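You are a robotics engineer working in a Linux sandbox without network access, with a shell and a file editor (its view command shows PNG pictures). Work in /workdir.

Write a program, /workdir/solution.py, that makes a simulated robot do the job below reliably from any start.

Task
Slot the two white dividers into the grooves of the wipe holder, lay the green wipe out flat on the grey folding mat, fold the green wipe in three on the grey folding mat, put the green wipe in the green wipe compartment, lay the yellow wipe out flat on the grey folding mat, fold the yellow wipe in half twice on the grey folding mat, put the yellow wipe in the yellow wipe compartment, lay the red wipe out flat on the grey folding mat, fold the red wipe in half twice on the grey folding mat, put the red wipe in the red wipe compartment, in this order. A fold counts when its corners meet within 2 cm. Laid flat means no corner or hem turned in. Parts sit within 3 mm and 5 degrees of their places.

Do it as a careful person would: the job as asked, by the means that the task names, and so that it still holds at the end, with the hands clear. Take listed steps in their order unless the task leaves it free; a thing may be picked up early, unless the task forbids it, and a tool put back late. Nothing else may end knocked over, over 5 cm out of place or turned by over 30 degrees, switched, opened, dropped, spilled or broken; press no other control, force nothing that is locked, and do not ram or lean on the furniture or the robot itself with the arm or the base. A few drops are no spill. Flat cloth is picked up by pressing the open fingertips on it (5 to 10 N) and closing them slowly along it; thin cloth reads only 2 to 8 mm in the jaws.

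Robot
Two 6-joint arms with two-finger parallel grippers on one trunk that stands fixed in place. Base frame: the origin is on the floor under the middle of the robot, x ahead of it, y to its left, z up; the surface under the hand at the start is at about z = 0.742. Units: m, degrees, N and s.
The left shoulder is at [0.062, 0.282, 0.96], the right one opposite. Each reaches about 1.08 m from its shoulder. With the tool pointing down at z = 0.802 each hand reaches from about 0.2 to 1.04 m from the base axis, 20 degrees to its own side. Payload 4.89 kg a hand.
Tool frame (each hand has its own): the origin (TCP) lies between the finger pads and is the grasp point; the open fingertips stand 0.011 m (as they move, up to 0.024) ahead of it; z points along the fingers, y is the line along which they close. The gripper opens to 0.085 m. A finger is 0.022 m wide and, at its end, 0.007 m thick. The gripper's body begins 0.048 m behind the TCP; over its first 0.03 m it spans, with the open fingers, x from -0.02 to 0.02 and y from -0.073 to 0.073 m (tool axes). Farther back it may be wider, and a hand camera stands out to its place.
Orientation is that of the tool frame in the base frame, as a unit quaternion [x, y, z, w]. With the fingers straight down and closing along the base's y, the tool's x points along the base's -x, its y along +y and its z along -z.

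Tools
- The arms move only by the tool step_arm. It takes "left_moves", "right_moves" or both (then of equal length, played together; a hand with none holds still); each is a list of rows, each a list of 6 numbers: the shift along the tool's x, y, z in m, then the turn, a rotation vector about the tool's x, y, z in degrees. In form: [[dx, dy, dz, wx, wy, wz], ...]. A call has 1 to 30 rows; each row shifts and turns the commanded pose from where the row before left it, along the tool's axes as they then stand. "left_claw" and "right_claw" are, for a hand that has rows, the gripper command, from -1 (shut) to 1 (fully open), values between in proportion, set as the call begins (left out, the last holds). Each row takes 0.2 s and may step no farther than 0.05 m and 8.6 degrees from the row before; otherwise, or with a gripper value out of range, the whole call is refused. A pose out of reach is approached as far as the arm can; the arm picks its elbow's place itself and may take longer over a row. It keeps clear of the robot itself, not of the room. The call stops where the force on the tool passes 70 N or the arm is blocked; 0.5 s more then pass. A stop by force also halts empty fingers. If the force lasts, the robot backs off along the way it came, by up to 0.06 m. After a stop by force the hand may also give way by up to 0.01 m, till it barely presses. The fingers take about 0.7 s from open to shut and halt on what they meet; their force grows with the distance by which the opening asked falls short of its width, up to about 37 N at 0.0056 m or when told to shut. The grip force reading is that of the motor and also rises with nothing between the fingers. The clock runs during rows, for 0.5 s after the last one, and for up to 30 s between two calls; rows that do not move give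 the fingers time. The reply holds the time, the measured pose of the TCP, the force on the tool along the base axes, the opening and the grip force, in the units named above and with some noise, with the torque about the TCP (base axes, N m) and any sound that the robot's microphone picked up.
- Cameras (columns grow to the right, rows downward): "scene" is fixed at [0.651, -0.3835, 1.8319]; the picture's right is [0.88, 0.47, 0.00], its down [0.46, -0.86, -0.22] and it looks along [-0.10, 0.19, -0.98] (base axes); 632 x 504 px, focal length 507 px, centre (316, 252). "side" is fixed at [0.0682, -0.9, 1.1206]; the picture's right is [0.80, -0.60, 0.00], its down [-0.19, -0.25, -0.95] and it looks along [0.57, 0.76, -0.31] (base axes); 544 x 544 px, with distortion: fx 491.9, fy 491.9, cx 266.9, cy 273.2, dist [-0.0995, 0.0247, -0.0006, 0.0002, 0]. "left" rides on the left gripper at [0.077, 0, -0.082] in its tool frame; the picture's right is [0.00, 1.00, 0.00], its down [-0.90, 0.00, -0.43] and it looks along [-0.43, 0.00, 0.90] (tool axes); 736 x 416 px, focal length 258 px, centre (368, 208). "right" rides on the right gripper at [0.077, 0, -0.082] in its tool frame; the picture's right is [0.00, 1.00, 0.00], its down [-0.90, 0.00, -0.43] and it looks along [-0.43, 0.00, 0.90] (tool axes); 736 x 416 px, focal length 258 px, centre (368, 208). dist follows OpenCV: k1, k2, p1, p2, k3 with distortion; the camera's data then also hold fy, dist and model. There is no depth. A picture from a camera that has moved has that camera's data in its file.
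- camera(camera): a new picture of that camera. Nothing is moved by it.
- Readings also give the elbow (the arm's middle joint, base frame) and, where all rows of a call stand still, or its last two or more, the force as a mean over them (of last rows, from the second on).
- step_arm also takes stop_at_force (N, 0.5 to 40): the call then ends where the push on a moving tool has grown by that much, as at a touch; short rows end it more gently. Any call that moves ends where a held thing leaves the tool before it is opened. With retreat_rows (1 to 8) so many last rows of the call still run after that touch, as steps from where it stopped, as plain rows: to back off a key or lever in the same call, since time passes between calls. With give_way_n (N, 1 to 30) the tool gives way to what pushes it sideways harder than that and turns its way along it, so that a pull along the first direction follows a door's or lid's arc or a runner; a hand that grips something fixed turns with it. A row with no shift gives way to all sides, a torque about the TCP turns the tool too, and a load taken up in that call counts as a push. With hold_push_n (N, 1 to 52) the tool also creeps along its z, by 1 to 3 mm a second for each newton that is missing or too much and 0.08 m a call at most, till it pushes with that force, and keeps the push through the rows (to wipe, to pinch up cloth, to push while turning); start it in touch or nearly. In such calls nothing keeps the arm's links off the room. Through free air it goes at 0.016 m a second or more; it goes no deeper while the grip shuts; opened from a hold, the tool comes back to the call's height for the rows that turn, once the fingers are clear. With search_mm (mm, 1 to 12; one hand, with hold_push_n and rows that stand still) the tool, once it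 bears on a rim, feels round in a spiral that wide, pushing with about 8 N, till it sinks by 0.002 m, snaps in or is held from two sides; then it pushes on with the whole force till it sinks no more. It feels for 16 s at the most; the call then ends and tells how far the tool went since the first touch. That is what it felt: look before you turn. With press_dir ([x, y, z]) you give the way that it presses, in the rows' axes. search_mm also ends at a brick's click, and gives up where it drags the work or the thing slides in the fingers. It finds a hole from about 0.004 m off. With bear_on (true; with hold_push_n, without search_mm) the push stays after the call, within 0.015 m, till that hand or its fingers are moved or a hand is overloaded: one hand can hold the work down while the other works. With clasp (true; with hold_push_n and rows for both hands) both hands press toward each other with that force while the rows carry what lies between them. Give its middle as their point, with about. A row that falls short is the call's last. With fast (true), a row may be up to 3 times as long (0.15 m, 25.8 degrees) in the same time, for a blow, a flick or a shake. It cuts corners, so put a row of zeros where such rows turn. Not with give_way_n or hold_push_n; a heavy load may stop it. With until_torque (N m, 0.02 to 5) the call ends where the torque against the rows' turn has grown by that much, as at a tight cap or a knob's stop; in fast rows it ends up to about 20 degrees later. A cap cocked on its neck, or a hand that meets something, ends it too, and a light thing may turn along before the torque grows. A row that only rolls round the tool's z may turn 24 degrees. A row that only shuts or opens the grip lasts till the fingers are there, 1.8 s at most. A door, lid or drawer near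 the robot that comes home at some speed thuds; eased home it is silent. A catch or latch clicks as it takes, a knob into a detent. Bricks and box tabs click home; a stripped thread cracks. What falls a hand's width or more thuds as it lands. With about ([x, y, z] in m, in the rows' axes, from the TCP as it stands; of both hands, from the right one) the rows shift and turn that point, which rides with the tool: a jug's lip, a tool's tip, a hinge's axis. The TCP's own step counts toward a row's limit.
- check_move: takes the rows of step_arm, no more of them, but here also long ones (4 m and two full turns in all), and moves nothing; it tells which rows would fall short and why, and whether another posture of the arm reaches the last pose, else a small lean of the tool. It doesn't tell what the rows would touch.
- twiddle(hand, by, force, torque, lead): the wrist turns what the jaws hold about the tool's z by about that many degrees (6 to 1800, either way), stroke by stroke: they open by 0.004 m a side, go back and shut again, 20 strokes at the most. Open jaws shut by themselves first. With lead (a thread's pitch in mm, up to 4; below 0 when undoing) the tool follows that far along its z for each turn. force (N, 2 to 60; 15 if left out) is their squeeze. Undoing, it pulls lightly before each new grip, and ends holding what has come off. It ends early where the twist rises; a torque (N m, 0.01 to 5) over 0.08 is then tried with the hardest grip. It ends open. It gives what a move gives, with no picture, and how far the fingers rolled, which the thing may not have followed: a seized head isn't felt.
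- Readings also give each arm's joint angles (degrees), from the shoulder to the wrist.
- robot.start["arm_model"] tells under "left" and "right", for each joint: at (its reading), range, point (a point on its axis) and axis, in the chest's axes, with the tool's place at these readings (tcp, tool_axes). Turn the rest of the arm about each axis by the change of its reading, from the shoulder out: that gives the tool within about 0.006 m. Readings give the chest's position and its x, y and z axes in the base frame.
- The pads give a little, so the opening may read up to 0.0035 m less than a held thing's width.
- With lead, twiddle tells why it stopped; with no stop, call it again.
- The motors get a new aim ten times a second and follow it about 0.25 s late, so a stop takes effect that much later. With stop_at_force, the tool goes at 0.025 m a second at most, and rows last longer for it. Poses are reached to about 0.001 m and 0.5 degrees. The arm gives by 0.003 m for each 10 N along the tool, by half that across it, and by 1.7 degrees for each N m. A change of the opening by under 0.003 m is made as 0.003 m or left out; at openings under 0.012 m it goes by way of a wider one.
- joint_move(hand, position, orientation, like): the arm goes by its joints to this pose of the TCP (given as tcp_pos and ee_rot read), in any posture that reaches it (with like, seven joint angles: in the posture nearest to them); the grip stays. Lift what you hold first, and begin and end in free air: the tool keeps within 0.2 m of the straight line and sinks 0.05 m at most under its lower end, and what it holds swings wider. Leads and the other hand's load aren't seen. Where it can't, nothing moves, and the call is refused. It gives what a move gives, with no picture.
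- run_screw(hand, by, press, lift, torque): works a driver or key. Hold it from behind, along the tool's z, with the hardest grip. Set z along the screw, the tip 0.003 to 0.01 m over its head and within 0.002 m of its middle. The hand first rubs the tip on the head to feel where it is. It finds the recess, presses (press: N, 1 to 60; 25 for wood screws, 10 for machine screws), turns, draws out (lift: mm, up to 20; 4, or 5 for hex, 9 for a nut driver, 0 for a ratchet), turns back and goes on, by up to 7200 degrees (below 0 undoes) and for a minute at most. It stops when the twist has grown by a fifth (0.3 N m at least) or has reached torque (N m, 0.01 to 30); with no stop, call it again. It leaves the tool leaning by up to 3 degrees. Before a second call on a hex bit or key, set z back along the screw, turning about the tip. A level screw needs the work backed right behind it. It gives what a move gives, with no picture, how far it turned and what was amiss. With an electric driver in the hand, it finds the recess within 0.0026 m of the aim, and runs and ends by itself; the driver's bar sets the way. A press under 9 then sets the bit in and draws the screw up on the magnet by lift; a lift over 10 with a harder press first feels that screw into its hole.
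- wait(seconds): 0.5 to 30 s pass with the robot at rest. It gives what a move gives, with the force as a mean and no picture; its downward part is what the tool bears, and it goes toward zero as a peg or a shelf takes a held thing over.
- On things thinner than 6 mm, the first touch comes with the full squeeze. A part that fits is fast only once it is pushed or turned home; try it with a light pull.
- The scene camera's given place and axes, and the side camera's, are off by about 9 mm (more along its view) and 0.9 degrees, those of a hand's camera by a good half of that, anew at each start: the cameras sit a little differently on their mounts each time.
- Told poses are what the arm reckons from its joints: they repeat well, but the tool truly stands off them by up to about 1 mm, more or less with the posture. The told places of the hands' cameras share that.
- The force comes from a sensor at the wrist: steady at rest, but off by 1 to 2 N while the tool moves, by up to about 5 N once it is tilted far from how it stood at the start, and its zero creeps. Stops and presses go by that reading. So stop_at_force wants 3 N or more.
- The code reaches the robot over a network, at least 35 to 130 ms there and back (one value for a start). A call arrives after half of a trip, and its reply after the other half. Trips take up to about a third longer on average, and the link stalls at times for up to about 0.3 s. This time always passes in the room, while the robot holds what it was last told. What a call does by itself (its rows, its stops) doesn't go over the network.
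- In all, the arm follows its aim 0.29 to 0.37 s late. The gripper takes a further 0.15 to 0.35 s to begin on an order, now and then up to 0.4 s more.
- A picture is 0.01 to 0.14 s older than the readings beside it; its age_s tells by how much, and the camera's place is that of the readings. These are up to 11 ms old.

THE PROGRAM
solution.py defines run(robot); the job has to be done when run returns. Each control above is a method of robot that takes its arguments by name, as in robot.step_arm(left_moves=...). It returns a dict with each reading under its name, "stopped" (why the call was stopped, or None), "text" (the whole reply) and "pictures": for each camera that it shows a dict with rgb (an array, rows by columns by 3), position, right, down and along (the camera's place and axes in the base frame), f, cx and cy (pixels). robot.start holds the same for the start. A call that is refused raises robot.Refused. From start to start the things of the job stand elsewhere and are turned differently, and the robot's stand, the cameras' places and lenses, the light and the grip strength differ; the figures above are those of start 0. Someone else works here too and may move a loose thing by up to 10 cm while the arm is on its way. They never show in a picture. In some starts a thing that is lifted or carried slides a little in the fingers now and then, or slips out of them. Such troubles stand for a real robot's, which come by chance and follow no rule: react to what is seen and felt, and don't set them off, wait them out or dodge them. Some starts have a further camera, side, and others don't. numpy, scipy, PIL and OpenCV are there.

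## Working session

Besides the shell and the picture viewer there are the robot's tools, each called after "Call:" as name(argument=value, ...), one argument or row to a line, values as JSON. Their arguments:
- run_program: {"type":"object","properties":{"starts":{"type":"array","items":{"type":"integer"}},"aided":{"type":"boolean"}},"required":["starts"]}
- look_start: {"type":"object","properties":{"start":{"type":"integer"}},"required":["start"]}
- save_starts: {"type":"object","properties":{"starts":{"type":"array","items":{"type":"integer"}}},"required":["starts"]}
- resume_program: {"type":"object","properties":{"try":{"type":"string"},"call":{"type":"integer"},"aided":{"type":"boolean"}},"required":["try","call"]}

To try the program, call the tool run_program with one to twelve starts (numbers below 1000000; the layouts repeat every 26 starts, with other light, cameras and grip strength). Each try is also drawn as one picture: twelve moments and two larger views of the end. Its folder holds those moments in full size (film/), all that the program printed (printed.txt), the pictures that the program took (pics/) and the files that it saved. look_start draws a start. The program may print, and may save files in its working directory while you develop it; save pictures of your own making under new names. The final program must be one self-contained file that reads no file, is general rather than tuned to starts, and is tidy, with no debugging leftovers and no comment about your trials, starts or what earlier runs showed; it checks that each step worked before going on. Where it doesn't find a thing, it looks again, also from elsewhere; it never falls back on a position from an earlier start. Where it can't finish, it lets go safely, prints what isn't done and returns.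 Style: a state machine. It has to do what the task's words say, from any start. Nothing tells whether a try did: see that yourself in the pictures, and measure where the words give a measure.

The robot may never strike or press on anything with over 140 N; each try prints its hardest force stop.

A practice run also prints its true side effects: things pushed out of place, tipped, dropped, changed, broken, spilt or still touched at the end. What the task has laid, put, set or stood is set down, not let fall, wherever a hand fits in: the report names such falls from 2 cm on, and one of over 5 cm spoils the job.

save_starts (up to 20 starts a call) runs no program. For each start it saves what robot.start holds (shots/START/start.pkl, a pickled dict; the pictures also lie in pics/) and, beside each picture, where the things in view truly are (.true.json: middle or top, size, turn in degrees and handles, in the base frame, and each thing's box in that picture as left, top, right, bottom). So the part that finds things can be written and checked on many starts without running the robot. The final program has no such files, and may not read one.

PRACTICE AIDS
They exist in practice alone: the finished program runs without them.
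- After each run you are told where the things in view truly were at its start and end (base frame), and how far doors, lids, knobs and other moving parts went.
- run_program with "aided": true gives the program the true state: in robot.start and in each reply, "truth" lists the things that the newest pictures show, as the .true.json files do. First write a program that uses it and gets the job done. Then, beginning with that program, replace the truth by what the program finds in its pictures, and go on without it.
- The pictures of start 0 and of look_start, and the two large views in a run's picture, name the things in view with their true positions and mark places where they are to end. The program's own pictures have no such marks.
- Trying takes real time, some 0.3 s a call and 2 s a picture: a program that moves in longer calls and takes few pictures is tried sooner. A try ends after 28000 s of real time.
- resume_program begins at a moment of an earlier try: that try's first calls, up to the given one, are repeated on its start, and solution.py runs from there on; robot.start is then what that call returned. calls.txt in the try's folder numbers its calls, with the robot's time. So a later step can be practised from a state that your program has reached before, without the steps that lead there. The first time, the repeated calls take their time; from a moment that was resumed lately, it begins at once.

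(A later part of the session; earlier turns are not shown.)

```bash
cd /workdir && cat src/h_cloth.py src/j_fold.py
```

```text
# ---------------------------------------------------------------- handling cloth

PLY = 0.001                 # thickness of one layer
BITE = 0.034                # how much cloth a pinch gathers at a hem
PINCH_OPENING = 0.039
HELD = 0.0005               # the jaws read more than this with cloth between them
JAMMED = 0.0055             # and more than this where the gathered cloth stands crosswise between them


def tip_shortfall(opening):
    """How far the fingertips stand back from their shut position at this opening."""
    return 0.0567 - np.sqrt(0.057 ** 2 - (opening / 2 - 0.006) ** 2)


def spreading_lean(apart):
    """Hands that work close together lean away from each other."""
    return float(np.interp(apart, (0.10, 0.23), (30.0, 0.0)))


@dataclass(frozen=True)
class Grip:
    """A pinch across an edge of a wipe. The inner finger stays where it is set down on the cloth;
    the outer one runs along the ground and gathers all layers against it."""
    edge: np.ndarray
    inward: np.ndarray
    yaw: float
    layers: int = 1
    lean: float = 0.0       # about the closing line, the fingers pointing along the yaw
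    ground: float = MAT_Z
    bite: float = BITE
    hover = 0.003

    @property
    def opening(self):
        return self.bite + 0.005

    @property
    def push(self):
        return (7.0, 7.0, 10.0, P['push3'])[self.layers]

    @property
    def stages(self):
        return (0.026, 0.013, 0.0) if self.layers < 3 else tuple(np.linspace(self.opening, 0.014, round(self.bite / 0.01) + 1)[1:])

    def pose(self, opening):
        """The hand tilts as it shuts, so that the outer finger stays down."""
        gap = max(opening, 0.006)
        if self.layers < 2:
            slope = (self.layers + 1) * PLY / (self.opening + FINGER)
        else:
            slope = (self.layers + 1) / 2 * PLY / (gap + FINGER)
        height = self.ground + slope * (gap / 2 + FINGER) + 0.011 * abs(np.sin(np.radians(self.lean)))
        lean = np.degrees(np.arcsin(slope)) * self.inward + self.lean * toward(self.yaw)
        pose = Pose.with_tip(at(self.edge + (self.bite - gap / 2) * self.inward, height), self.yaw, lean)
        return pose.shifted(tip_shortfall(opening) * pose.axes[:, 2])


@dataclass(frozen=True)
class Ridge:
    """A pinch on the line of a fold, which runs along the yaw. Both fingers draw the cloth in and raise it."""
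    middle: np.ndarray
    yaw: float
    lean: float = 0.0       # as for a Grip
    opening, push, hover, stages = 0.045, 7.0, 0.004, (0.0343, 0.0237, 0.013)

    def pose(self, opening):
        height = MAT_Z + 0.011 * abs(np.sin(np.radians(self.lean)))
        pose = Pose.with_tip(at(self.middle, height), self.yaw, self.lean * toward(self.yaw))
        return pose.shifted(tip_shortfall(opening) * pose.axes[:, 2])


class Cloth:
    """What the hands do with a wipe."""

    def __init__(self, cell):
        self.cell, self.arms = cell, cell.arms

    def fitted(self, hand, grip):
        """The grip, leaned as far as the arm's reach asks for; None if it is out of reach."""
        out = np.sign((grip.edge - self.arms.shoulder[hand][:2]) @ toward(grip.yaw))
        for extra in range(0, 31, 3):
            leaned = replace(grip, lean=grip.lean + out * extra)
            pose = leaned.pose(grip.opening)
            if min(self.arms.spare_reach(hand, p) for p in (pose, pose.raised(0.045))) > 0.01:
                return leaned
            if out * grip.lean < 0:
                break
        return None

    def holds(self, hands):
        return all(self.arms.opening(h) > HELD for h in hands)

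    def approach(self, poses, opening, colour, shape):
        """Brings the hands down to their poses, after a last look whether the wipe still lies as `shape` has it."""
        goals = {h: self.cell.parked(h) for h in HANDS} | {h: pose.raised(0.042) for h, pose in poses.items()}
        self.cell.travel(goals, opening=opening)
        if has_moved(self.cell.look(next(iter(poses))), colour, shape):
            raise StepFailed("the wipe has been moved")
        if self.arms.move(poses, step=0.022):
            raise StepFailed("a hand met something above the wipe")

    def pinch(self, grips, colour, shape):
        opening = max(grip.opening for grip in grips.values())
        self.approach({h: grip.pose(opening).raised(grip.hover) for h, grip in grips.items()}, opening, colour, shape)
        self.gather(grips)

    def gather(self, grips):
        """Presses the open fingertips on the cloth and closes them slowly along it."""
        arms, kind = self.arms, max(grips.values(), key=lambda grip: grip.push)
        poses = {h: grip.pose(kind.opening) for h, grip in grips.items()}
        arms.grip(grips, None, rest=2, hold_push_n=kind.push)
        for opening in kind.stages:
            if kind.stages[-1]: dbg_stage(self, grips)  #DBG
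            lift = {h: arms.aim[h].pos[2] - poses[h].pos[2] for h in grips}
            poses = {h: grip.pose(opening) for h, grip in grips.items()}
            arms.move({h: poses[h].raised(lift[h]) for h in grips}, opening=opening, hold_push_n=kind.push)
        if kind.stages[-1]:
            dbg_stage(self, grips)  #DBG
            arms.move({h: arms.aim[h].raised(0.0003 * kind.push) for h in grips})
            arms.grip(grips, 0.0)
        else:
            self.settle(grips)
        log('PINCH', [(h[0], getattr(g, 'layers', 'R'), round(g.lean), arms.opening(h)) for h, g in grips.items()])  #DBG
        if not self.holds(grips):
            raise StepFailed("the pinch did not catch the wipe")

    def settle(self, hands):
        """Shuts the jaws firmly; where the gathered cloth jams them, they ease and shut again."""
        arms = self.arms
        if max(arms.opening(h) for h in hands) > 0.003:
            arms.grip(hands, 0.0)
        jammed = [h for h in hands if arms.opening(h) > JAMMED]
        if jammed:
            arms.grip(jammed, max(arms.opening(h) for h in jammed) + 0.006)
            arms.grip(jammed, 0.0)

    def carry(self, paths, **options):
        """Leads the holding hands through their poses."""
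        arms = self.arms
        stopped = arms.move({h: [arms.within_reach(h, p) for p in path] for h, path in paths.items()}, **options)
        if not self.holds(paths):
            raise StepFailed("the wipe slipped from the fingers")
        if stopped and "stop_at_force" not in options:
            raise StepFailed("a hand met something on its way")

    def smooth_off(self, ways, layers):
        """Lets go, and strokes the gathered edge flat with the hind finger."""
        arms, opening = self.arms, 0.05
        arms.grip(ways, opening)
        paths = {}
        for h, way in ways.items():
            here = arms.aim[h]
            level = here.raised(MAT_Z + (layers + 3.5) * PLY - tip_shortfall(opening) - here.tip[2])
            reach = opening / 2 + BITE + 0.006
            paths[h] = [level, level.shifted(at(reach * way, 0.0)), level.shifted(at(reach * way, 0.05))]
        arms.move({h: [arms.within_reach(h, p, level=True) for p in path] for h, path in paths.items()}, step=0.014)

    def draw_out(self, hand):
        """Hangs the wipe from one hand and lays it out aslant across the mat."""
        mat, here = self.cell.mat, self.arms.aim[hand]
        start, end = mat.place((-0.15, -0.10)), mat.place((0.11, 0.15))
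        way = unit(end - start)
        yaw = heading(way) - 90
        self.carry({hand: [Pose.with_tip(at(here.tip, MAT_Z + 0.32), here.yaw),
                           Pose.with_tip(at(start, MAT_Z + 0.39), yaw)]}, ease=4)
        self.carry({hand: [Pose.with_tip(at(start, MAT_Z + 0.33), yaw),
                           Pose.with_tip(at(end, MAT_Z + 0.010), yaw)]}, step=0.04, ease=4)
        self.smooth_off({hand: way}, 4)

    def spread(self):
        """Hangs the wipe taut between both hands and draws it over the table's edge onto the mat."""
        mat, arms = self.cell.mat, self.arms

        def poses(width, lean, *places):
            middle = 0.012 + max(0.0, width / 2 - 0.13)
            yaws = {h: mat.turn - 90 * SIDE[h] for h in HANDS}
            return {h: [Pose.with_tip(at(mat.place((x, middle + SIDE[h] * width / 2)), MAT_Z + z), yaws[h],
                                      lean * toward(yaws[h])) for x, z in places] for h in HANDS}

        width = dist(arms.aim["left"].tip, arms.aim["right"].tip)
        lean = spreading_lean(width)
        paths = poses(width, lean, (-0.12, 0.30), (-0.215, 0.30))
        self.carry({h: [arms.aim[h].raised(0.10)] + paths[h] for h in HANDS}, ease=3)
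        self.carry(poses(0.37, lean, (-0.215, 0.30)), step=0.01, stop_at_force=3)
        width = dist(arms.aim["left"].tip, arms.aim["right"].tip) - 0.006
        log('width', round(width, 3))  #DBG
        self.carry(poses(width, spreading_lean(width), (-0.215, 0.20), (-0.08, 0.12), (0.105, 0.006)), step=0.035, ease=4)
        self.smooth_off({h: toward(mat.turn) for h in HANDS}, 1)

    def stroke(self, hand, start, end):
        """Strokes just above the cloth with the shut fingers, which lays down what stands up."""
        yaw = wrap(heading(end - start) + 90, 180)
        first, last = (Pose.with_tip(at(p, MAT_Z + 3.5 * PLY), yaw) for p in (start, end))
        path = [self.arms.within_reach(hand, p) for p in (first.raised(0.04), first, last, last.raised(0.04))]
        self.cell.travel({hand: path[0], OTHER[hand]: self.cell.parked(OTHER[hand])}, opening=0.0)
        self.arms.move({hand: path[1:]}, step=0.016)

    def let_go(self):
        """Frees the hands after a mishap. A wipe that hangs from a hand is laid on the mat first."""
        arms = self.arms
        holding = [h for h in HANDS if HELD < arms.opening(h) < 0.02 and arms.aim[h].tip[2] > MAT_Z + 0.03]
        for hand in HANDS:
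            if hand not in holding[:1] and arms.opening(hand) < 0.03:
                arms.grip([hand], PINCH_OPENING)
        if holding:
            hand, other = holding[0], OTHER[holding[0]]
            arms.move({other: arms.within_reach(other, arms.aim[other].shifted((0.0, 0.06 * SIDE[other], 0.06)))})
            self.cell.travel({other: self.cell.parked(other)})
            self.draw_out(hand)

# ---------------------------------------------------------------- folding and putting away

# A wipe's size along the mat's x and y, as shares of its side: flat, and after each fold.
IN_THREE = ((1.0, 1.0), (1 / 3, 1.0))
IN_HALF_TWICE = ((1.0, 1.0), (1 / 2, 1.0), (1 / 2, 1 / 2))
FOLDS = {"green": IN_THREE, "yellow": IN_HALF_TWICE, "red": IN_HALF_TWICE}
EASY_REACH = (0.60, -0.03)   # both arms have reach to spare here
BEYOND_EDGE = -0.23         # along the mat's x: a wipe that hangs here is clear of the table


def place_between(near, far, share):
    """Where that share of a flat wipe's side lies; the far hem, which the hands held last, stays a little gathered."""
    return near + (0.5 * (FRINGE + share * WIPE_SIDE) + 0.5 * share * (dist(near, far) + 2 * FRINGE)) * unit(far - near)


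def scoop_pose(nose, inward, depth, opening, lean=35.0):
    """Slanted jaws around a fold that stands up; the lower finger skims the mat, `depth` inside the fold's nose."""
    angle = np.radians(lean)
    tip = at(nose + depth * inward, MAT_Z + 0.0005 + FINGER * np.sin(angle))
    tip += max(opening, 0.004) / 2 * at(np.cos(angle) * inward, np.sin(angle))
    pose = Pose.with_tip(tip, wrap(heading(inward) - 90), lean * inward)
    return pose.shifted(tip_shortfall(opening) * pose.axes[:, 2])


class Folder:
    """Folds a wipe that lies flat on the mat and puts it in its compartment.
    A fold is made by pinching up its line with both hands and laying it down to one side."""

    def __init__(self, cell, cloth, colour):
        self.cell, self.arms, self.cloth, self.colour = cell, cell.arms, cloth, colour
        self.compartment = Frame(cell.holder.place(LABELS[colour]), cell.holder.turn)
        self.side = WIPE_SIDE
        x, y = np.clip(cell.mat.local(np.array(EASY_REACH)), (-0.02, -0.05), (0.08, 0.05))
        self.landings = ((x, 0.012), (x, y))        # where on the mat the two folds of a square are set down

    def has_size(self, sheet, folds, frame):
        """Whether the outline is that of the wipe after so many true folds."""
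        excess = sheet.size_in(frame) - self.side * np.array(FOLDS[self.colour][folds])[:, None]
        log('SIZE', folds, (1000 * excess).round().tolist(), 'miss', (1000 * sheet.missing).round(), 'dent', (1000 * sheet.dents).round())  #DBG
        return -0.03 < excess.min() and excess.max() < 0.025 and sheet.missing.max() < 0.025 and sheet.dents.max() < 0.015

    def measure(self, folds):
        """The folded wipe's outline, seen from straight above the last fold, which stands up; None if it is amiss."""
        if FOLDS[self.colour] is IN_THREE:
            hand, target, height, yaw = "right", (0.10, 0.0), 0.36, 0.0
        elif folds == 1:
            hand, target, height, yaw = "right", np.add(self.landings[0], (-0.02, 0.0)), 0.33, 0.0
        else:
            hand, target, height, yaw = "right", self.landings[1], 0.33, 90.0
        mat = self.cell.mat
        view = self.cell.look_at(hand, mat.place(target), height, mat.turn + yaw)
        shape, whole = wipe_shape(view, self.colour, self.cell.holder, mat.origin, z=MAT_Z + 2 * folds * PLY)
        dbg_fold(self.cell, self.colour, f'look{folds}')  #DBG
        if not whole:
            return None
        sheet = Sheet(shape)
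        log('OUT', (1000 * mat.local(sheet.in_frame(mat))).round().astype(int).tolist())  #DBG
        if folds == 1 and P['snaps'] and self.colour != 'green':  #DBG
            nr, _, _, nl = sheet.in_frame(mat)  #DBG
            self.cell.travel({h: Pose.with_tip(at(c + 0.02 * toward(a), MAT_Z + 0.05), a, 25 * toward(a)) for h, c, a in (('right', nr, 30.0), ('left', nl, -30.0))}); self.cell.look('right'); self.cell.look('left'); log('LOW1')  #DBG
        if folds == 2 and P['snaps']:  #DBG
            nr = sheet.in_frame(mat)[0]  #DBG
            self.cell.travel({'right': Pose.with_tip(at(nr + 0.02 * toward(45), MAT_Z + 0.05), 45.0, 25 * toward(45))}); self.cell.look('right'); log('LOW2')  #DBG
        return sheet if self.has_size(sheet, folds, mat) and sheet.is_square_to(mat) else None

    def fold(self, sheet, folds):
        """Makes the fold that comes after so many folds."""
        if folds == 0:
            self.side = sheet.sides.mean()
        if FOLDS[self.colour] is IN_THREE:
            self.fold_in_three(sheet)
        elif folds == 0:
            self.fold_in_half(sheet)
        else:
            self.fold_in_half_again(sheet)

    def fold_in_three(self, sheet):
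        """The line a third in from the near hem goes onto the far hem; the near third trails and lies on top."""
        near_right, far_right, far_left, near_left = sheet.in_frame(self.cell.mat)
        way = unit(far_left + far_right - near_left - near_right)
        sides = {"left": (near_left, far_left), "right": (near_right, far_right)}
        grips = {h: Ridge(place_between(near, far, 0.3125) - SIDE[h] * 0.015 * perp(way), heading(way) - 90 * SIDE[h])
                 for h, (near, far) in sides.items()}
        self.cloth.pinch(grips, self.colour, sheet.shape)

        def path(lean):
            return self.swing(way, (0.03, 0.045, 0.0), (0.075, 0.088, 0.0), (0.10, 0.086, 0.2 * lean),
                              (0.135, 0.045, 0.67 * lean), (0.5625 * self.side + P['gfar'], 0.009, lean))

        lean = next((lean for lean in range(P['glean'], 0, -5)
                     if all(self.arms.spare_reach(h, poses[-1]) > 0.04 for h, poses in path(lean).items())), 0)
        log('lean', lean)  #DBG
        self.cloth.carry(path(lean), step=0.018, ease=2)
        self.slip_off(way)
        dbg_now(self.cell, self.colour, 'turned')  #DBG
        if lean < P['iron_below']:
            self.pat_down({h: far - SIDE[h] * 0.015 * perp(way) for h, (_, far) in sides.items()}, way)

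    def fold_in_half(self, sheet):
        """The fold comes to lie at the far side and the two hems at the near side."""
        near_right, far_right, far_left, near_left = sheet.in_frame(self.cell.mat)
        right, left = place_between(near_right, far_right, 0.5), place_between(near_left, far_left, 0.5)
        leftward = unit(left - right)
        grips = {"left": Ridge(left - 0.015 * leftward, heading(-leftward)), "right": Ridge(right + 0.015 * leftward, heading(leftward))}
        self.cloth.pinch(grips, self.colour, sheet.shape)
        self.drape(self.landings[0], P['lean1'], 0.008)
        self.slip_off(toward(self.cell.mat.turn))

    def fold_in_half_again(self, sheet):
        """The hands turn the wipe by a quarter, and leave the new fold standing, so that a hand can get around it."""
        near_right, far_right, far_left, near_left = sheet.in_frame(self.cell.mat)
        near, far = (near_right + near_left) / 2, (far_right + far_left) / 2
        ahead = perp(unit(near_right + far_right - near_left - far_left))
        grips = {"right": self.bear_on_both_hems(near, ahead, sheet.shape), "left": Ridge(far - P['in_left'] * ahead, heading(ahead), -25.0)}
        above = grips["left"].pose(Ridge.opening).raised(Ridge.hover)
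        self.cell.travel({"left": above.raised(0.042)}, opening=Ridge.opening)
        self.arms.move({"left": above}, step=0.022)
        self.cloth.gather(grips)
        dbg_now(self.cell, self.colour, 'pinched')  #DBG
        self.drape(self.landings[1], 0.0, 0.010)
        self.arms.grip(HANDS, 0.018, rest=1)
        self.arms.move({h: self.arms.aim[h].shifted(-0.06 * self.arms.aim[h].axes[:, 2]) for h in HANDS}, step=0.015)

    def bear_on_both_hems(self, edge, ahead, shape):
        """The right fingertips push the upper hem back with their far edges, and roll onto the lower hem that this lays bare."""
        arms = self.arms

        def ridge(inside, lean):
            return Ridge(edge + inside * ahead, heading(ahead), lean)

        first = ridge(P['first'], -8.0).pose(Ridge.opening)

        def rub(*places):
            sunk = arms.aim["right"].pos[2] - first.pos[2]
            arms.move({"right": [ridge(inside, lean).pose(Ridge.opening).raised(sunk - np.interp(lean, (8.0, 20.0), (0.0, 0.001)))
                                 for inside, lean in places]}, step=0.005, hold_push_n=P['rub'])

        self.cloth.approach({"right": first.raised(0.006)}, Ridge.opening, self.colour, shape)
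        arms.grip(["right"], None, rest=3, hold_push_n=5)
        rub((P['inside'], -8.0))
        found = hem_between_fingers(self.cell.look("right"), self.colour, edge, ahead)
        log('HEM', NLOOK[0], round(1000 * found, 1), arms.force('right'))  #DBG
        inside = P['inside'] + np.clip(found, -0.002, 0.008)
        rub(*[(inside, lean) for lean in np.linspace(-8.0, P['roll'], 7)])
        return ridge(inside, P['roll'])

    def swing(self, way, *places):
        """Paths for both hands; a place is a distance along `way`, a height and a lean backward."""
        return {h: [Pose.with_tip(at(here.tip[:2] + along * way, MAT_Z + z), here.yaw, np.asarray(here.lean) - lean * way)
                    for along, z, lean in places] for h, here in self.arms.aim.items()}

    def drape(self, landing, lean, low):
        """Hangs both halves from the pinched line beyond the table's edge, and draws them over it onto the mat."""
        arms, mat = self.arms, self.cell.mat
        tips = {h: arms.aim[h].tip[:2] for h in HANDS}
        held = Frame(sum(tips.values()) / 2, heading(tips["left"] - tips["right"]) - 90)
        start, end = held.origin, mat.place((BEYOND_EDGE, landing[1]))
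        turn, paths = wrap(mat.turn - held.turn), {}
        for h, here in arms.aim.items():
            def pose(middle, share, z):
                frame = Frame(middle, held.turn + share * turn)
                return Pose.with_tip(at(frame.place(held.local(tips[h])), MAT_Z + z), here.yaw + share * turn,
                                     Frame(middle, share * turn).direction(here.lean))
            paths[h] = [pose(start + t * (end - start), t, 0.155) for t in np.linspace(0.0, 1.0, 7)] + [pose(end, 1.0, 0.155)]
        self.cloth.carry(paths, step=0.035, ease=3)
        dbg_hang(self.cloth, 'right', 'high')  #DBG
        if P['snaps']: snap(self.cell.robot, 'right', (slice(100, 416), slice(168, 568)))  #DBG
        way, length = toward(mat.turn), landing[0] - BEYOND_EDGE
        while lean and min(arms.spare_reach(h, p[0]) for h, p in self.swing(way, (length, low, lean)).items()) < 0.04:
            lean -= 5
        self.cloth.carry(self.swing(way, (0.0, 0.085, 0.0), (0.08, 0.065, 0.0), (length - 0.045, 0.035, 0.6 * lean), (length, low, lean)),
                         step=0.022, ease=2)

    def slip_off(self, way):
        """Opens the leaning jaws and draws them off over the fold."""
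        arms = self.arms
        arms.move({h: arms.aim[h].raised(0.005) for h in HANDS}, opening=0.016, rest=1)
        arms.move({h: [arms.within_reach(h, arms.aim[h].shifted(at(ahead * way, up))) for ahead, up in ((0.025, 0.012), (0.035, 0.06))]
                   for h in HANDS}, step=0.015)

    def pat_down(self, ends, way):
        """The shut fingers come from behind, tip over the ends of a fold that stands up and press them."""
        arms = self.arms

        def poses(*places):
            return {h: [arms.within_reach(h, Pose.with_tip(at(end - back * way, MAT_Z + 3 * PLY + up), arms.aim[h].yaw))
                        for back, up in places] for h, end in ends.items()}

        arms.move(poses((0.040, 0.05), (0.036, 0.020)), opening=0.0, step=0.025)
        arms.move(poses((0.022, 0.014), (0.014, 0.008), (0.009, 0.002)), step=0.009, rest=1)
        arms.move(poses((0.009, 0.05)), step=0.025)

    def stow(self, sheet):
        if FOLDS[self.colour] is IN_THREE:
            self.stow_strip(sheet)
        else:
            self.stow_square(sheet)

    def inside(self, yaw, *places):
        """Poses with the fingertips at places in the compartment's frame."""
        return [Pose.with_tip(at(self.compartment.place((x, y)), z), self.compartment.turn + yaw) for x, y, z in places]

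    def stow_strip(self, sheet):
        """The right hand takes the strip by its right end and tows it over the wall into its compartment."""
        arms, opening = self.arms, 0.04
        near_right, far_right, far_left, near_left = sheet.in_frame(self.cell.mat)
        right, left = (near_right + far_right) / 2, (near_left + far_left) / 2
        grip = Grip(right, unit(left - right), heading(left - right) - 90, 3, bite=P['gbite'])
        self.cloth.pinch({"right": self.cloth.fitted("right", grip) or grip}, self.colour, sheet.shape)
        dbg_now(self.cell, self.colour, 'pinched')  #DBG
        aside = -np.clip(self.compartment.local(left)[0], -0.04, 0.04)      # steering wide brings the tail into line
        path = self.inside(0.0, (0.8 * aside, 0.19, RIM_Z + 0.055), (0.5 * aside, 0.0, RIM_Z + 0.05),
                           (0.0, -0.06, RIM_Z + 0.01), (0.0, -0.142 + grip.bite, FLOOR_Z + 0.008))
        if P['snaps']: snap(self.cell.robot, 'right', (slice(100, 416), slice(168, 568)))  #DBG
        self.cloth.carry({"right": [arms.aim["right"].raised(0.06)]}, step=0.025, ease=2)
        dbg_now(self.cell, self.colour, 'pinched up')  #DBG
        if P['snaps']: snap(self.cell.robot, 'right', (slice(100, 416), slice(168, 568)))  #DBG
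        self.cloth.carry({"right": path}, step=0.025, ease=2)
        arms.grip(["right"], opening)
        low = FLOOR_Z + 0.0065 - tip_shortfall(opening)
        arms.move({"right": self.inside(0.0, (0.0, -0.142 + grip.bite, low), (0.0, -0.133, low), (0.0, -0.133, low + 0.07))}, step=0.014)

    def stow_square(self, sheet):
        """The right hand takes the square by its last fold, hangs it outside the compartment and draws it in over the wall."""
        arms, opening = self.arms, 0.028
        _, far_right, far_left, _ = sheet.in_frame(self.cell.mat)
        nose, inward = (far_right + far_left) / 2, perp(unit(far_left - far_right))
        self.cloth.approach({"right": scoop_pose(nose, inward, -0.008, opening)}, opening, self.colour, sheet.shape)
        arms.move({"right": scoop_pose(nose, inward, P['scoop'], opening)}, step=0.006)
        for opening in (0.018, 0.0):
            arms.move({"right": scoop_pose(nose, inward, P['scoop'], opening)}, opening=opening, rest=2)
        log('PINCH', arms.opening('right'))  #DBG
        self.cloth.settle(["right"])
        log('PINCH', arms.opening('right'))  #DBG
        dbg_now(self.cell, self.colour, 'pinched')  #DBG
        if arms.opening("right") < P['least4']:
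            raise StepFailed("the fingers did not get around the fold")
        here = arms.aim["right"]
        lifted = [Pose.with_tip(at(here.tip[:2] + 0.02 * inward, MAT_Z + 0.06), here.yaw, 15 * inward),
                  Pose.with_tip(at(here.tip[:2] + 0.07 * inward, RIM_Z + 0.16), here.yaw)]
        self.cloth.carry({"right": lifted + self.inside(90.0, (-0.13, 0.0, RIM_Z + 0.16))}, step=0.035, ease=3)
        dbg_hang(self.cloth, 'right', 'high %.4f' % self.arms.opening('right'))  #DBG
        self.cloth.carry({"right": self.inside(90.0, (-0.13, 0.0, RIM_Z + 0.09), (-0.06, 0.0, RIM_Z + 0.08),
                                               (0.01, 0.0, RIM_Z + 0.035), (0.056, 0.0, FLOOR_Z + 0.008))}, step=0.022, ease=2)
        arms.grip(["right"], 0.02, rest=1)
        arms.move({"right": arms.aim["right"].raised(0.08)}, step=0.02)

    def is_stowed(self):
        """Whether the wipe lies folded within the walls of its compartment."""
        place = self.compartment
        view = self.cell.look_at("right", place.origin, 0.33)
        dbg_fold(self.cell, self.colour, 'STOWED')  #DBG
        shape, whole = wipe_shape(view, self.colour, self.cell.holder, place.origin, 0.25, FLOOR_Z + 0.005)
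        if not whole:
            return False
        beyond = (np.abs(place.local(shape.points)) - COMPARTMENT_HALF[self.colour]).max()
        log('BEYOND', round(1000 * beyond), (1000 * place.local(shape.middle)).round())  #DBG
        return self.has_size(Sheet(shape), -1, place) and beyond < 0.008
```

```bash
cd /workdir && cat src/i_flat.py src/k_job.py
```

```text
# ---------------------------------------------------------------- laying a wipe out flat

KEEP_OUT_MIDDLE, KEEP_OUT_HALF = (0.035, 0.0), (0.215, 0.176)       # the holder with the dividers' rack


class Sheet:
    """A wipe's outline, compared with the quadrilateral that its sides make."""

    def __init__(self, shape):
        self.shape, self.corners = shape, shape.frame_corners()
        following = np.roll(self.corners, -1, axis=0)
        self.sides = np.linalg.norm(following - self.corners, axis=1)
        self.middle = self.corners.mean(axis=0)
        self.missing = np.array([-shape.depth(c) for c in self.corners])
        self.dents = np.array([max(-shape.depth(a + t * (b - a)) for t in np.linspace(0.15, 0.85, 15))
                               for a, b in zip(self.corners, following)])
        diagonals = np.linalg.norm(self.corners[:2] - self.corners[2:], axis=1)
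        self.skew = abs(diagonals[0] - diagonals[1])

    def is_open(self):
        return self.sides.min() > 0.85 * WIPE_SIDE and np.ptp(self.sides) < 0.025 and self.dents.max() < 0.015

    def is_flat(self):
        return (self.is_open() and np.ptp(self.sides) < 0.014 and self.skew < 0.02
                and self.dents.max() < 0.007 and self.missing.max() < 0.010)

    def is_square_to(self, frame):
        return abs(wrap(heading(self.corners[1] - self.corners[0]) - frame.turn, 90)) < 12

    def size_in(self, frame):
        """The lengths of the right and the left side, and those of the near and the far side."""
        near_right, far_right, far_left, near_left = self.in_frame(frame)
        return np.array([(dist(near_right, far_right), dist(near_left, far_left)),
                         (dist(near_right, near_left), dist(far_right, far_left))])

    def in_frame(self, frame):
        """The corners in the order near right, far right, far left, near left."""
        first = np.argmin(frame.local(self.corners).sum(axis=1))
        return np.roll(self.corners, -first, axis=0)


def squareness(corner):
    """From 0 to 1: how much a corner of the outline looks like one of the wipe's own."""
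    angle = np.exp(-0.5 * ((corner.angle - 90) / 9) ** 2)
    sharp = np.exp(-0.5 * (max(0.0, corner.blunt - 0.004) / 0.005) ** 2)
    return float(angle * sharp * np.interp(min(corner.lengths), (0.0, 0.05), (0.3, 1.0)))


@dataclass(frozen=True)
class Hold:
    """A place on the outline where a hand may pinch; `along` is the way of the edge there."""
    point: np.ndarray
    inward: np.ndarray
    along: np.ndarray


def edge_hold(shape, index):
    return Hold(shape.points[index], shape.inward(index), perp(shape.inward(index)))


def corner_hold(corner, side, distance=None):
    along = corner.edges[side]
    return Hold(corner.point + (P['hold'] if distance is None else distance) * along, perp(along) * (1, -1)[side], along)


def pair_grips(first, second, mat):
    """Shares two holds out to the hands, so that spreading turns the wipe over where it can."""
    options = []
    for left, right in ((first, second), (second, first)):
        line = wrap(heading(left.point - right.point) - mat.turn - 90)
        turned_over = sum(np.sign(cross(hold.inward, left.point - right.point)) for hold in (left, right))
        options.append((abs(line) - 12 * turned_over, left, right, line))
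    _, left, right, line = min(options, key=lambda option: option[0])
    lean, grips = spreading_lean(dist(left.point, right.point)), {}
    for h, hold in (("left", left), ("right", right)):
        facing = mat.turn + line - 90 * SIDE[h]
        grips[h] = Grip(hold.point, hold.inward, facing + wrap(heading(hold.along) - facing, 180), lean=lean)
    return grips


def spreading_choices(shape, mat):
    """Pairs of holds by which the wipe may be spread, each with a score."""
    corners = [c for c in shape.corners() if squareness(c) > 0.15]
    for k, a in enumerate(corners):
        for b in corners[:k]:
            way, apart = unit(b.point - a.point), dist(a.point, b.point)
            if apart < WIPE_SIDE + 0.025:
                sides = [int(np.argmax([edge @ w for edge in c.edges])) for c, w in ((a, way), (b, -way))]
                facing = min(a.edges[sides[0]] @ way, -b.edges[sides[1]] @ way)
                score = squareness(a) * squareness(b) * np.interp(facing, (-0.3, 0.9), (0.4, 1.0))
                yield score * (1.0 if sides[0] != sides[1] else 0.7), corner_hold(a, sides[0]), corner_hold(b, sides[1])
        for side, length in enumerate(a.lengths):
            length = min(length, WIPE_SIDE)
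            yield (0.45 * squareness(a) * length / WIPE_SIDE, corner_hold(a, side),
                   corner_hold(a, side, length - 0.025))
        for index in range(0, len(shape.points), 15):
            hold = edge_hold(shape, index)
            way, apart = unit(hold.point - a.point), dist(hold.point, a.point)
            side = int(np.argmax([edge @ way for edge in a.edges]))
            if apart < WIPE_SIDE and abs(hold.along @ way) > 0.5 and shape.depth(hold.point + BITE * hold.inward) > 0.008:
                yield 0.1 * squareness(a) * apart / WIPE_SIDE, corner_hold(a, side), hold


def hanging_choices(shape):
    """Holds by which one hand may take up the wipe: score, hold and the layers to reckon with."""
    for corner in shape.corners():
        if corner.angle > 60 and corner.blunt < 0.012:
            for side, length in enumerate(corner.lengths):
                yield (0.4 + squareness(corner)) * np.interp(length, (0.0, 0.1), (0.7, 1.0)), corner_hold(corner, side, 0.03), 2
    for index in range(0, len(shape.points), 20):
        hold = edge_hold(shape, index)
        outlying = dist(hold.point, shape.middle) / WIPE_SIDE
        if shape.depth(hold.point + BITE * hold.inward) > 0.008:
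            yield 0.4 * outlying, hold, 2
        for depth in (0.04, 0.07):
            middle = hold.point + depth * hold.inward
            if shape.depth(middle) > 0.025:
                for way in (hold.inward, hold.along):
                    yield 0.1 * outlying / (1 + 20 * depth), Hold(middle - BITE / 2 * way, way, perp(way)), 0


class Flattener:
    """Lays a crumpled wipe out on the mat, by hanging it from one hand or spreading it between two."""

    def __init__(self, cell, cloth, colour):
        self.cell, self.cloth, self.colour = cell, cloth, colour
        self.chance = np.random.default_rng(0)
        self.missed = []        # where pinches failed since the wipe was last lifted
        self.areas = []         # of the outlines from which it was spread

    def is_stuck(self, shape):
        """Spreading does not open a wipe whose layers come up together."""
        return len(self.areas) >= 3 and max(*self.areas[-2:], shape.area) < 1.1 * self.areas[-3]

    def placed(self, hand, grip):
        """The grip, set on the ground under it; None where the hand does not fit or reach."""
        holder, middle = self.cell.holder, grip.edge + 0.4 * BITE * grip.inward
        across = Frame(middle, heading(grip.inward))
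        hand_corners = holder.local(across.place(rectangle((0.0, 0.0), (0.052, 0.024))))
        if self.cell.mat.local(across.place(rectangle((0.0, 0.0), (0.027, 0.011))))[:, 0].min() < -MAT_HALF[0] - 0.018:
            return None
        if (np.abs(hand_corners - KEEP_OUT_MIDDLE) - KEEP_OUT_HALF).max(axis=1).min() > 0.0:
            return self.cloth.fitted(hand, grip)
        for colour, half in COMPARTMENT_HALF.items():
            if np.all(np.abs(hand_corners - LABELS[colour]) < half):
                return self.cloth.fitted(hand, replace(grip, ground=FLOOR_Z))
        return None

    def best(self, choices):
        """The best choice of grips that the hands can make; chance keeps it from going round in circles."""
        def worth(choice):
            score, grips = choice
            misses = sum(dist(grip.edge, place) < 0.025 for grip in grips.values() for place in self.missed)
            return score * self.chance.uniform(0.85, 1.15) * 0.4 ** misses

        for score, grips in sorted(choices, key=worth, reverse=True):
            grips = {h: self.placed(h, grip) for h, grip in grips.items()}
            if all(grips.values()):
                if len(grips) == 2: self.cell.arms.would_meet({h: g.pose(g.opening) for h, g in grips.items()})  #DBG
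                log('CHOICE', round(score, 2), [(h[0], self.cell.mat.local(g.edge).round(3), round(g.yaw), g.layers) for h, g in grips.items()])  #DBG
                return grips
        return None

    def take(self, grips, shape):
        self.missed += [grip.edge for grip in grips.values()]
        self.cloth.pinch(grips, self.colour, shape)
        self.missed = []

    def spreading_grips(self, shape):
        choices = []
        for score, first, second in spreading_choices(shape, self.cell.mat):
            if dist(first.point, second.point) > 0.11:
                grips = pair_grips(first, second, self.cell.mat)
                line = grips["left"].edge - grips["right"].edge
                turned_over = sum(np.sign(cross(grip.inward, line)) for grip in grips.values())
                abreast = np.interp(abs(wrap(heading(line) - 90)), (55, 95), (1.0, 0.6))      # else the arms may meet
                choices.append((score * abreast * (0.8 + 0.1 * turned_over), grips))
        return self.best(choices)

    def spread(self, shape, grips):
        self.take(grips, shape)
        self.areas.append(shape.area)
        self.cloth.spread()

    def draw_out(self, shape):
        choices, top_layer_only = [], self.is_stuck(shape)
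        for score, hold, layers in hanging_choices(shape):
            for hand in HANDS:
                azimuth = heading(hold.point - self.cell.arms.shoulder[hand][:2])
                grip = Grip(hold.point, hold.inward, azimuth + wrap(heading(hold.along) - azimuth, 180), layers)
                weight = 1.0 if SIDE[hand] * (self.cell.mat.local(hold.point)[1] + 0.1) > 0 else 0.3
                choices.append((score * weight * (0.01 if top_layer_only and layers else 1.0), {hand: grip}))
        grips = self.best(choices)
        if grips is None:
            raise StepFailed("no hand can get at the wipe")
        self.take(grips, shape)
        self.areas = []
        self.cloth.draw_out(*grips)

    def stroke_corners(self, sheet):
        for corner, missing in zip(sheet.corners, sheet.missing):
            if missing > 0.007:
                way = unit(corner - sheet.middle)
                hand = "left" if self.cell.mat.local(corner)[1] > 0 else "right"
                self.cloth.stroke(hand, corner - (2 * missing + 0.035) * way, corner + 0.008 * way)


# ---------------------------------------------------------------- the job

class State(Enum):
    SURVEY = auto()
    CHECK_SLOT = auto()
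    TAKE_DIVIDER = auto()
    SLOT_DIVIDER = auto()
    INSPECT_WIPE = auto()
    DRAW_OUT = auto()
    SPREAD = auto()
    STROKE = auto()
    FOLD = auto()
    CHECK_FOLD = auto()
    STOW = auto()
    CHECK_STOWED = auto()
    DONE = auto()
    GIVE_UP = auto()


# How often a state may be entered for one divider or wipe, and where to go on when it fails.
LIMITS = {State.SURVEY: (3, State.SURVEY),
          State.CHECK_SLOT: (10, State.CHECK_SLOT),
          State.TAKE_DIVIDER: (6, State.CHECK_SLOT),
          State.SLOT_DIVIDER: (6, State.CHECK_SLOT),
          State.INSPECT_WIPE: (P['looks'], State.INSPECT_WIPE),
          State.DRAW_OUT: (15, State.INSPECT_WIPE),
          State.SPREAD: (25, State.INSPECT_WIPE),
          State.STROKE: (12, State.INSPECT_WIPE),
          State.FOLD: (14, State.CHECK_FOLD),
          State.CHECK_FOLD: (24, State.INSPECT_WIPE),
          State.STOW: (8, State.CHECK_FOLD),
          State.CHECK_STOWED: (8, State.CHECK_STOWED)}


class Job:
    """The state machine. Each state's method does one step and returns the next state."""

    def __init__(self, robot):
        self.cell = Cell(robot)
        self.cloth, self.dividers = Cloth(self.cell), Dividers(self.cell)
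        self.slots, self.colours = list(range(len(SLOTS))), list(FOLDS)
        self.visits = Counter()
        self.previous = None
        self.flattener = self.folder = self.sheet = self.grips = None
        self.folds = 0

    def run(self, state=State.SURVEY):
        while state in LIMITS:
            limit, on_failure = LIMITS[state]
            self.visits[state] += 1
            if self.visits[state] > limit:
                break
            log('STATE', state.name, self.colours[:1], round(self.cell.arms.reading['t']))  #DBG
            try:
                following = getattr(self, state.name.lower())()
            except (StepFailed, self.cell.robot.Refused) as failure:
                print(f"{state.name.lower().replace('_', ' ')}: {failure}")
                log('FAILED', failure)  #DBG
                self.free_hands()
                following = on_failure
            self.previous, state = state, following
        self.finish()

    def free_hands(self):
        try:
            if self.slots:
                self.dividers.let_go()
            else:
                self.cloth.let_go()
        except (StepFailed, self.cell.robot.Refused) as failure:
            print(f"letting go: {failure}")

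    def finish(self):
        self.free_hands()
        try:
            self.cell.travel({h: self.cell.parked(h) for h in HANDS})
        except (StepFailed, self.cell.robot.Refused) as failure:
            print(f"parking: {failure}")
        left_over = [f"divider {k + 1}" for k in self.slots] + [f"the {colour} wipe" for colour in self.colours]
        print("Not done: " + ", ".join(left_over) if left_over else "Done.")
        log('END', left_over, round(self.cell.arms.reading['t']))  #DBG

    def next_thing(self):
        self.visits.clear()
        if self.slots:
            return State.TAKE_DIVIDER
        if not self.colours:
            return State.DONE
        self.flattener = Flattener(self.cell, self.cloth, self.colours[0])
        self.folder = Folder(self.cell, self.cloth, self.colours[0])
        return State.INSPECT_WIPE

    def survey(self):
        self.cell.survey()
        return self.next_thing()

    def take_divider(self):
        self.dividers.pick(self.dividers.locate())
        return State.SLOT_DIVIDER

    def slot_divider(self):
        self.dividers.insert(self.slots[0], self.visits[State.SLOT_DIVIDER] - 1)
        return State.CHECK_SLOT

    def check_slot(self):
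        if not self.dividers.is_seated(self.slots[0]):
            return State.TAKE_DIVIDER
        self.slots.pop(0)
        return self.next_thing()

    def find_wipe(self):
        """The wipe's outline: over the mat first, then all over the table, and from close by."""
        cell, colour = self.cell, self.colours[0]
        for hand, place in (("left", (0.0, 0.0)), ("left", (0.1, 0.3)), ("right", (0.05, -0.35)), ("left", (0.3, 0.0))):
            view = cell.look_at(hand, cell.mat.place(place), 0.45)
            shape, whole = wipe_shape(view, colour, cell.holder, cell.mat.origin)
            if whole and dist(shape.middle, cell.mat.origin) < 0.15:
                return shape
            shape, _ = wipe_shape(view, colour, cell.holder, cell.mat.place((0.15, 0.0)), 0.6)
            if shape:
                hand = "left" if cell.mat.local(shape.middle)[1] > -0.1 else "right"
                view = cell.look_at(hand, shape.middle, 0.36, heading(shape.middle - cell.arms.shoulder[hand][:2]))
                shape, _ = wipe_shape(view, colour, cell.holder, shape.middle, 0.3)
                if shape:
                    return shape
        raise StepFailed(f"the {colour} wipe was not found")

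    def inspect_wipe(self):
        mat, shape = self.cell.mat, self.find_wipe()
        dbg_fold(self.cell, self.colours[0], 'look0')  #DBG
        sheet = self.sheet = Sheet(shape)
        self.folds = 0
        on_mat = np.all(np.abs(mat.local(shape.points)) < np.add(MAT_HALF, 0.004))
        log('SHEET', (1000 * sheet.sides).round(), 'miss', (1000 * sheet.missing).round(), 'dent', (1000 * sheet.dents).round(), round(1000 * sheet.skew), on_mat)  #DBG
        if sheet.is_flat() and on_mat and sheet.is_square_to(mat):
            return State.FOLD
        if sheet.is_open() and on_mat and 0.010 <= sheet.missing.max() < 0.035 and self.previous is not State.STROKE:
            return State.STROKE
        if dist(shape.middle, mat.origin) > 0.2 or self.flattener.is_stuck(shape):
            return State.DRAW_OUT
        self.grips = self.flattener.spreading_grips(shape)
        return State.SPREAD if self.grips else State.DRAW_OUT

    def draw_out(self):
        self.flattener.draw_out(self.sheet.shape)
        return State.INSPECT_WIPE

    def spread(self):
        self.flattener.spread(self.sheet.shape, self.grips)
        return State.INSPECT_WIPE

    def stroke(self):
        self.flattener.stroke_corners(self.sheet)
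        return State.INSPECT_WIPE

    def fold(self):
        self.folder.fold(self.sheet, self.folds)
        self.folds += 1
        return State.CHECK_FOLD

    def check_fold(self):
        self.sheet = self.folder.measure(self.folds) if self.folds else None
        if self.sheet is None:
            return State.INSPECT_WIPE
        return State.FOLD if self.folds < len(FOLDS[self.colours[0]]) - 1 else State.STOW

    def stow(self):
        self.folder.stow(self.sheet)
        return State.CHECK_STOWED

    def check_stowed(self):
        if not self.folder.is_stowed() and P['redo']:
            return State.INSPECT_WIPE
        self.colours.pop(0)
        return self.next_thing()


def run(robot):
    Job(robot).run()
```

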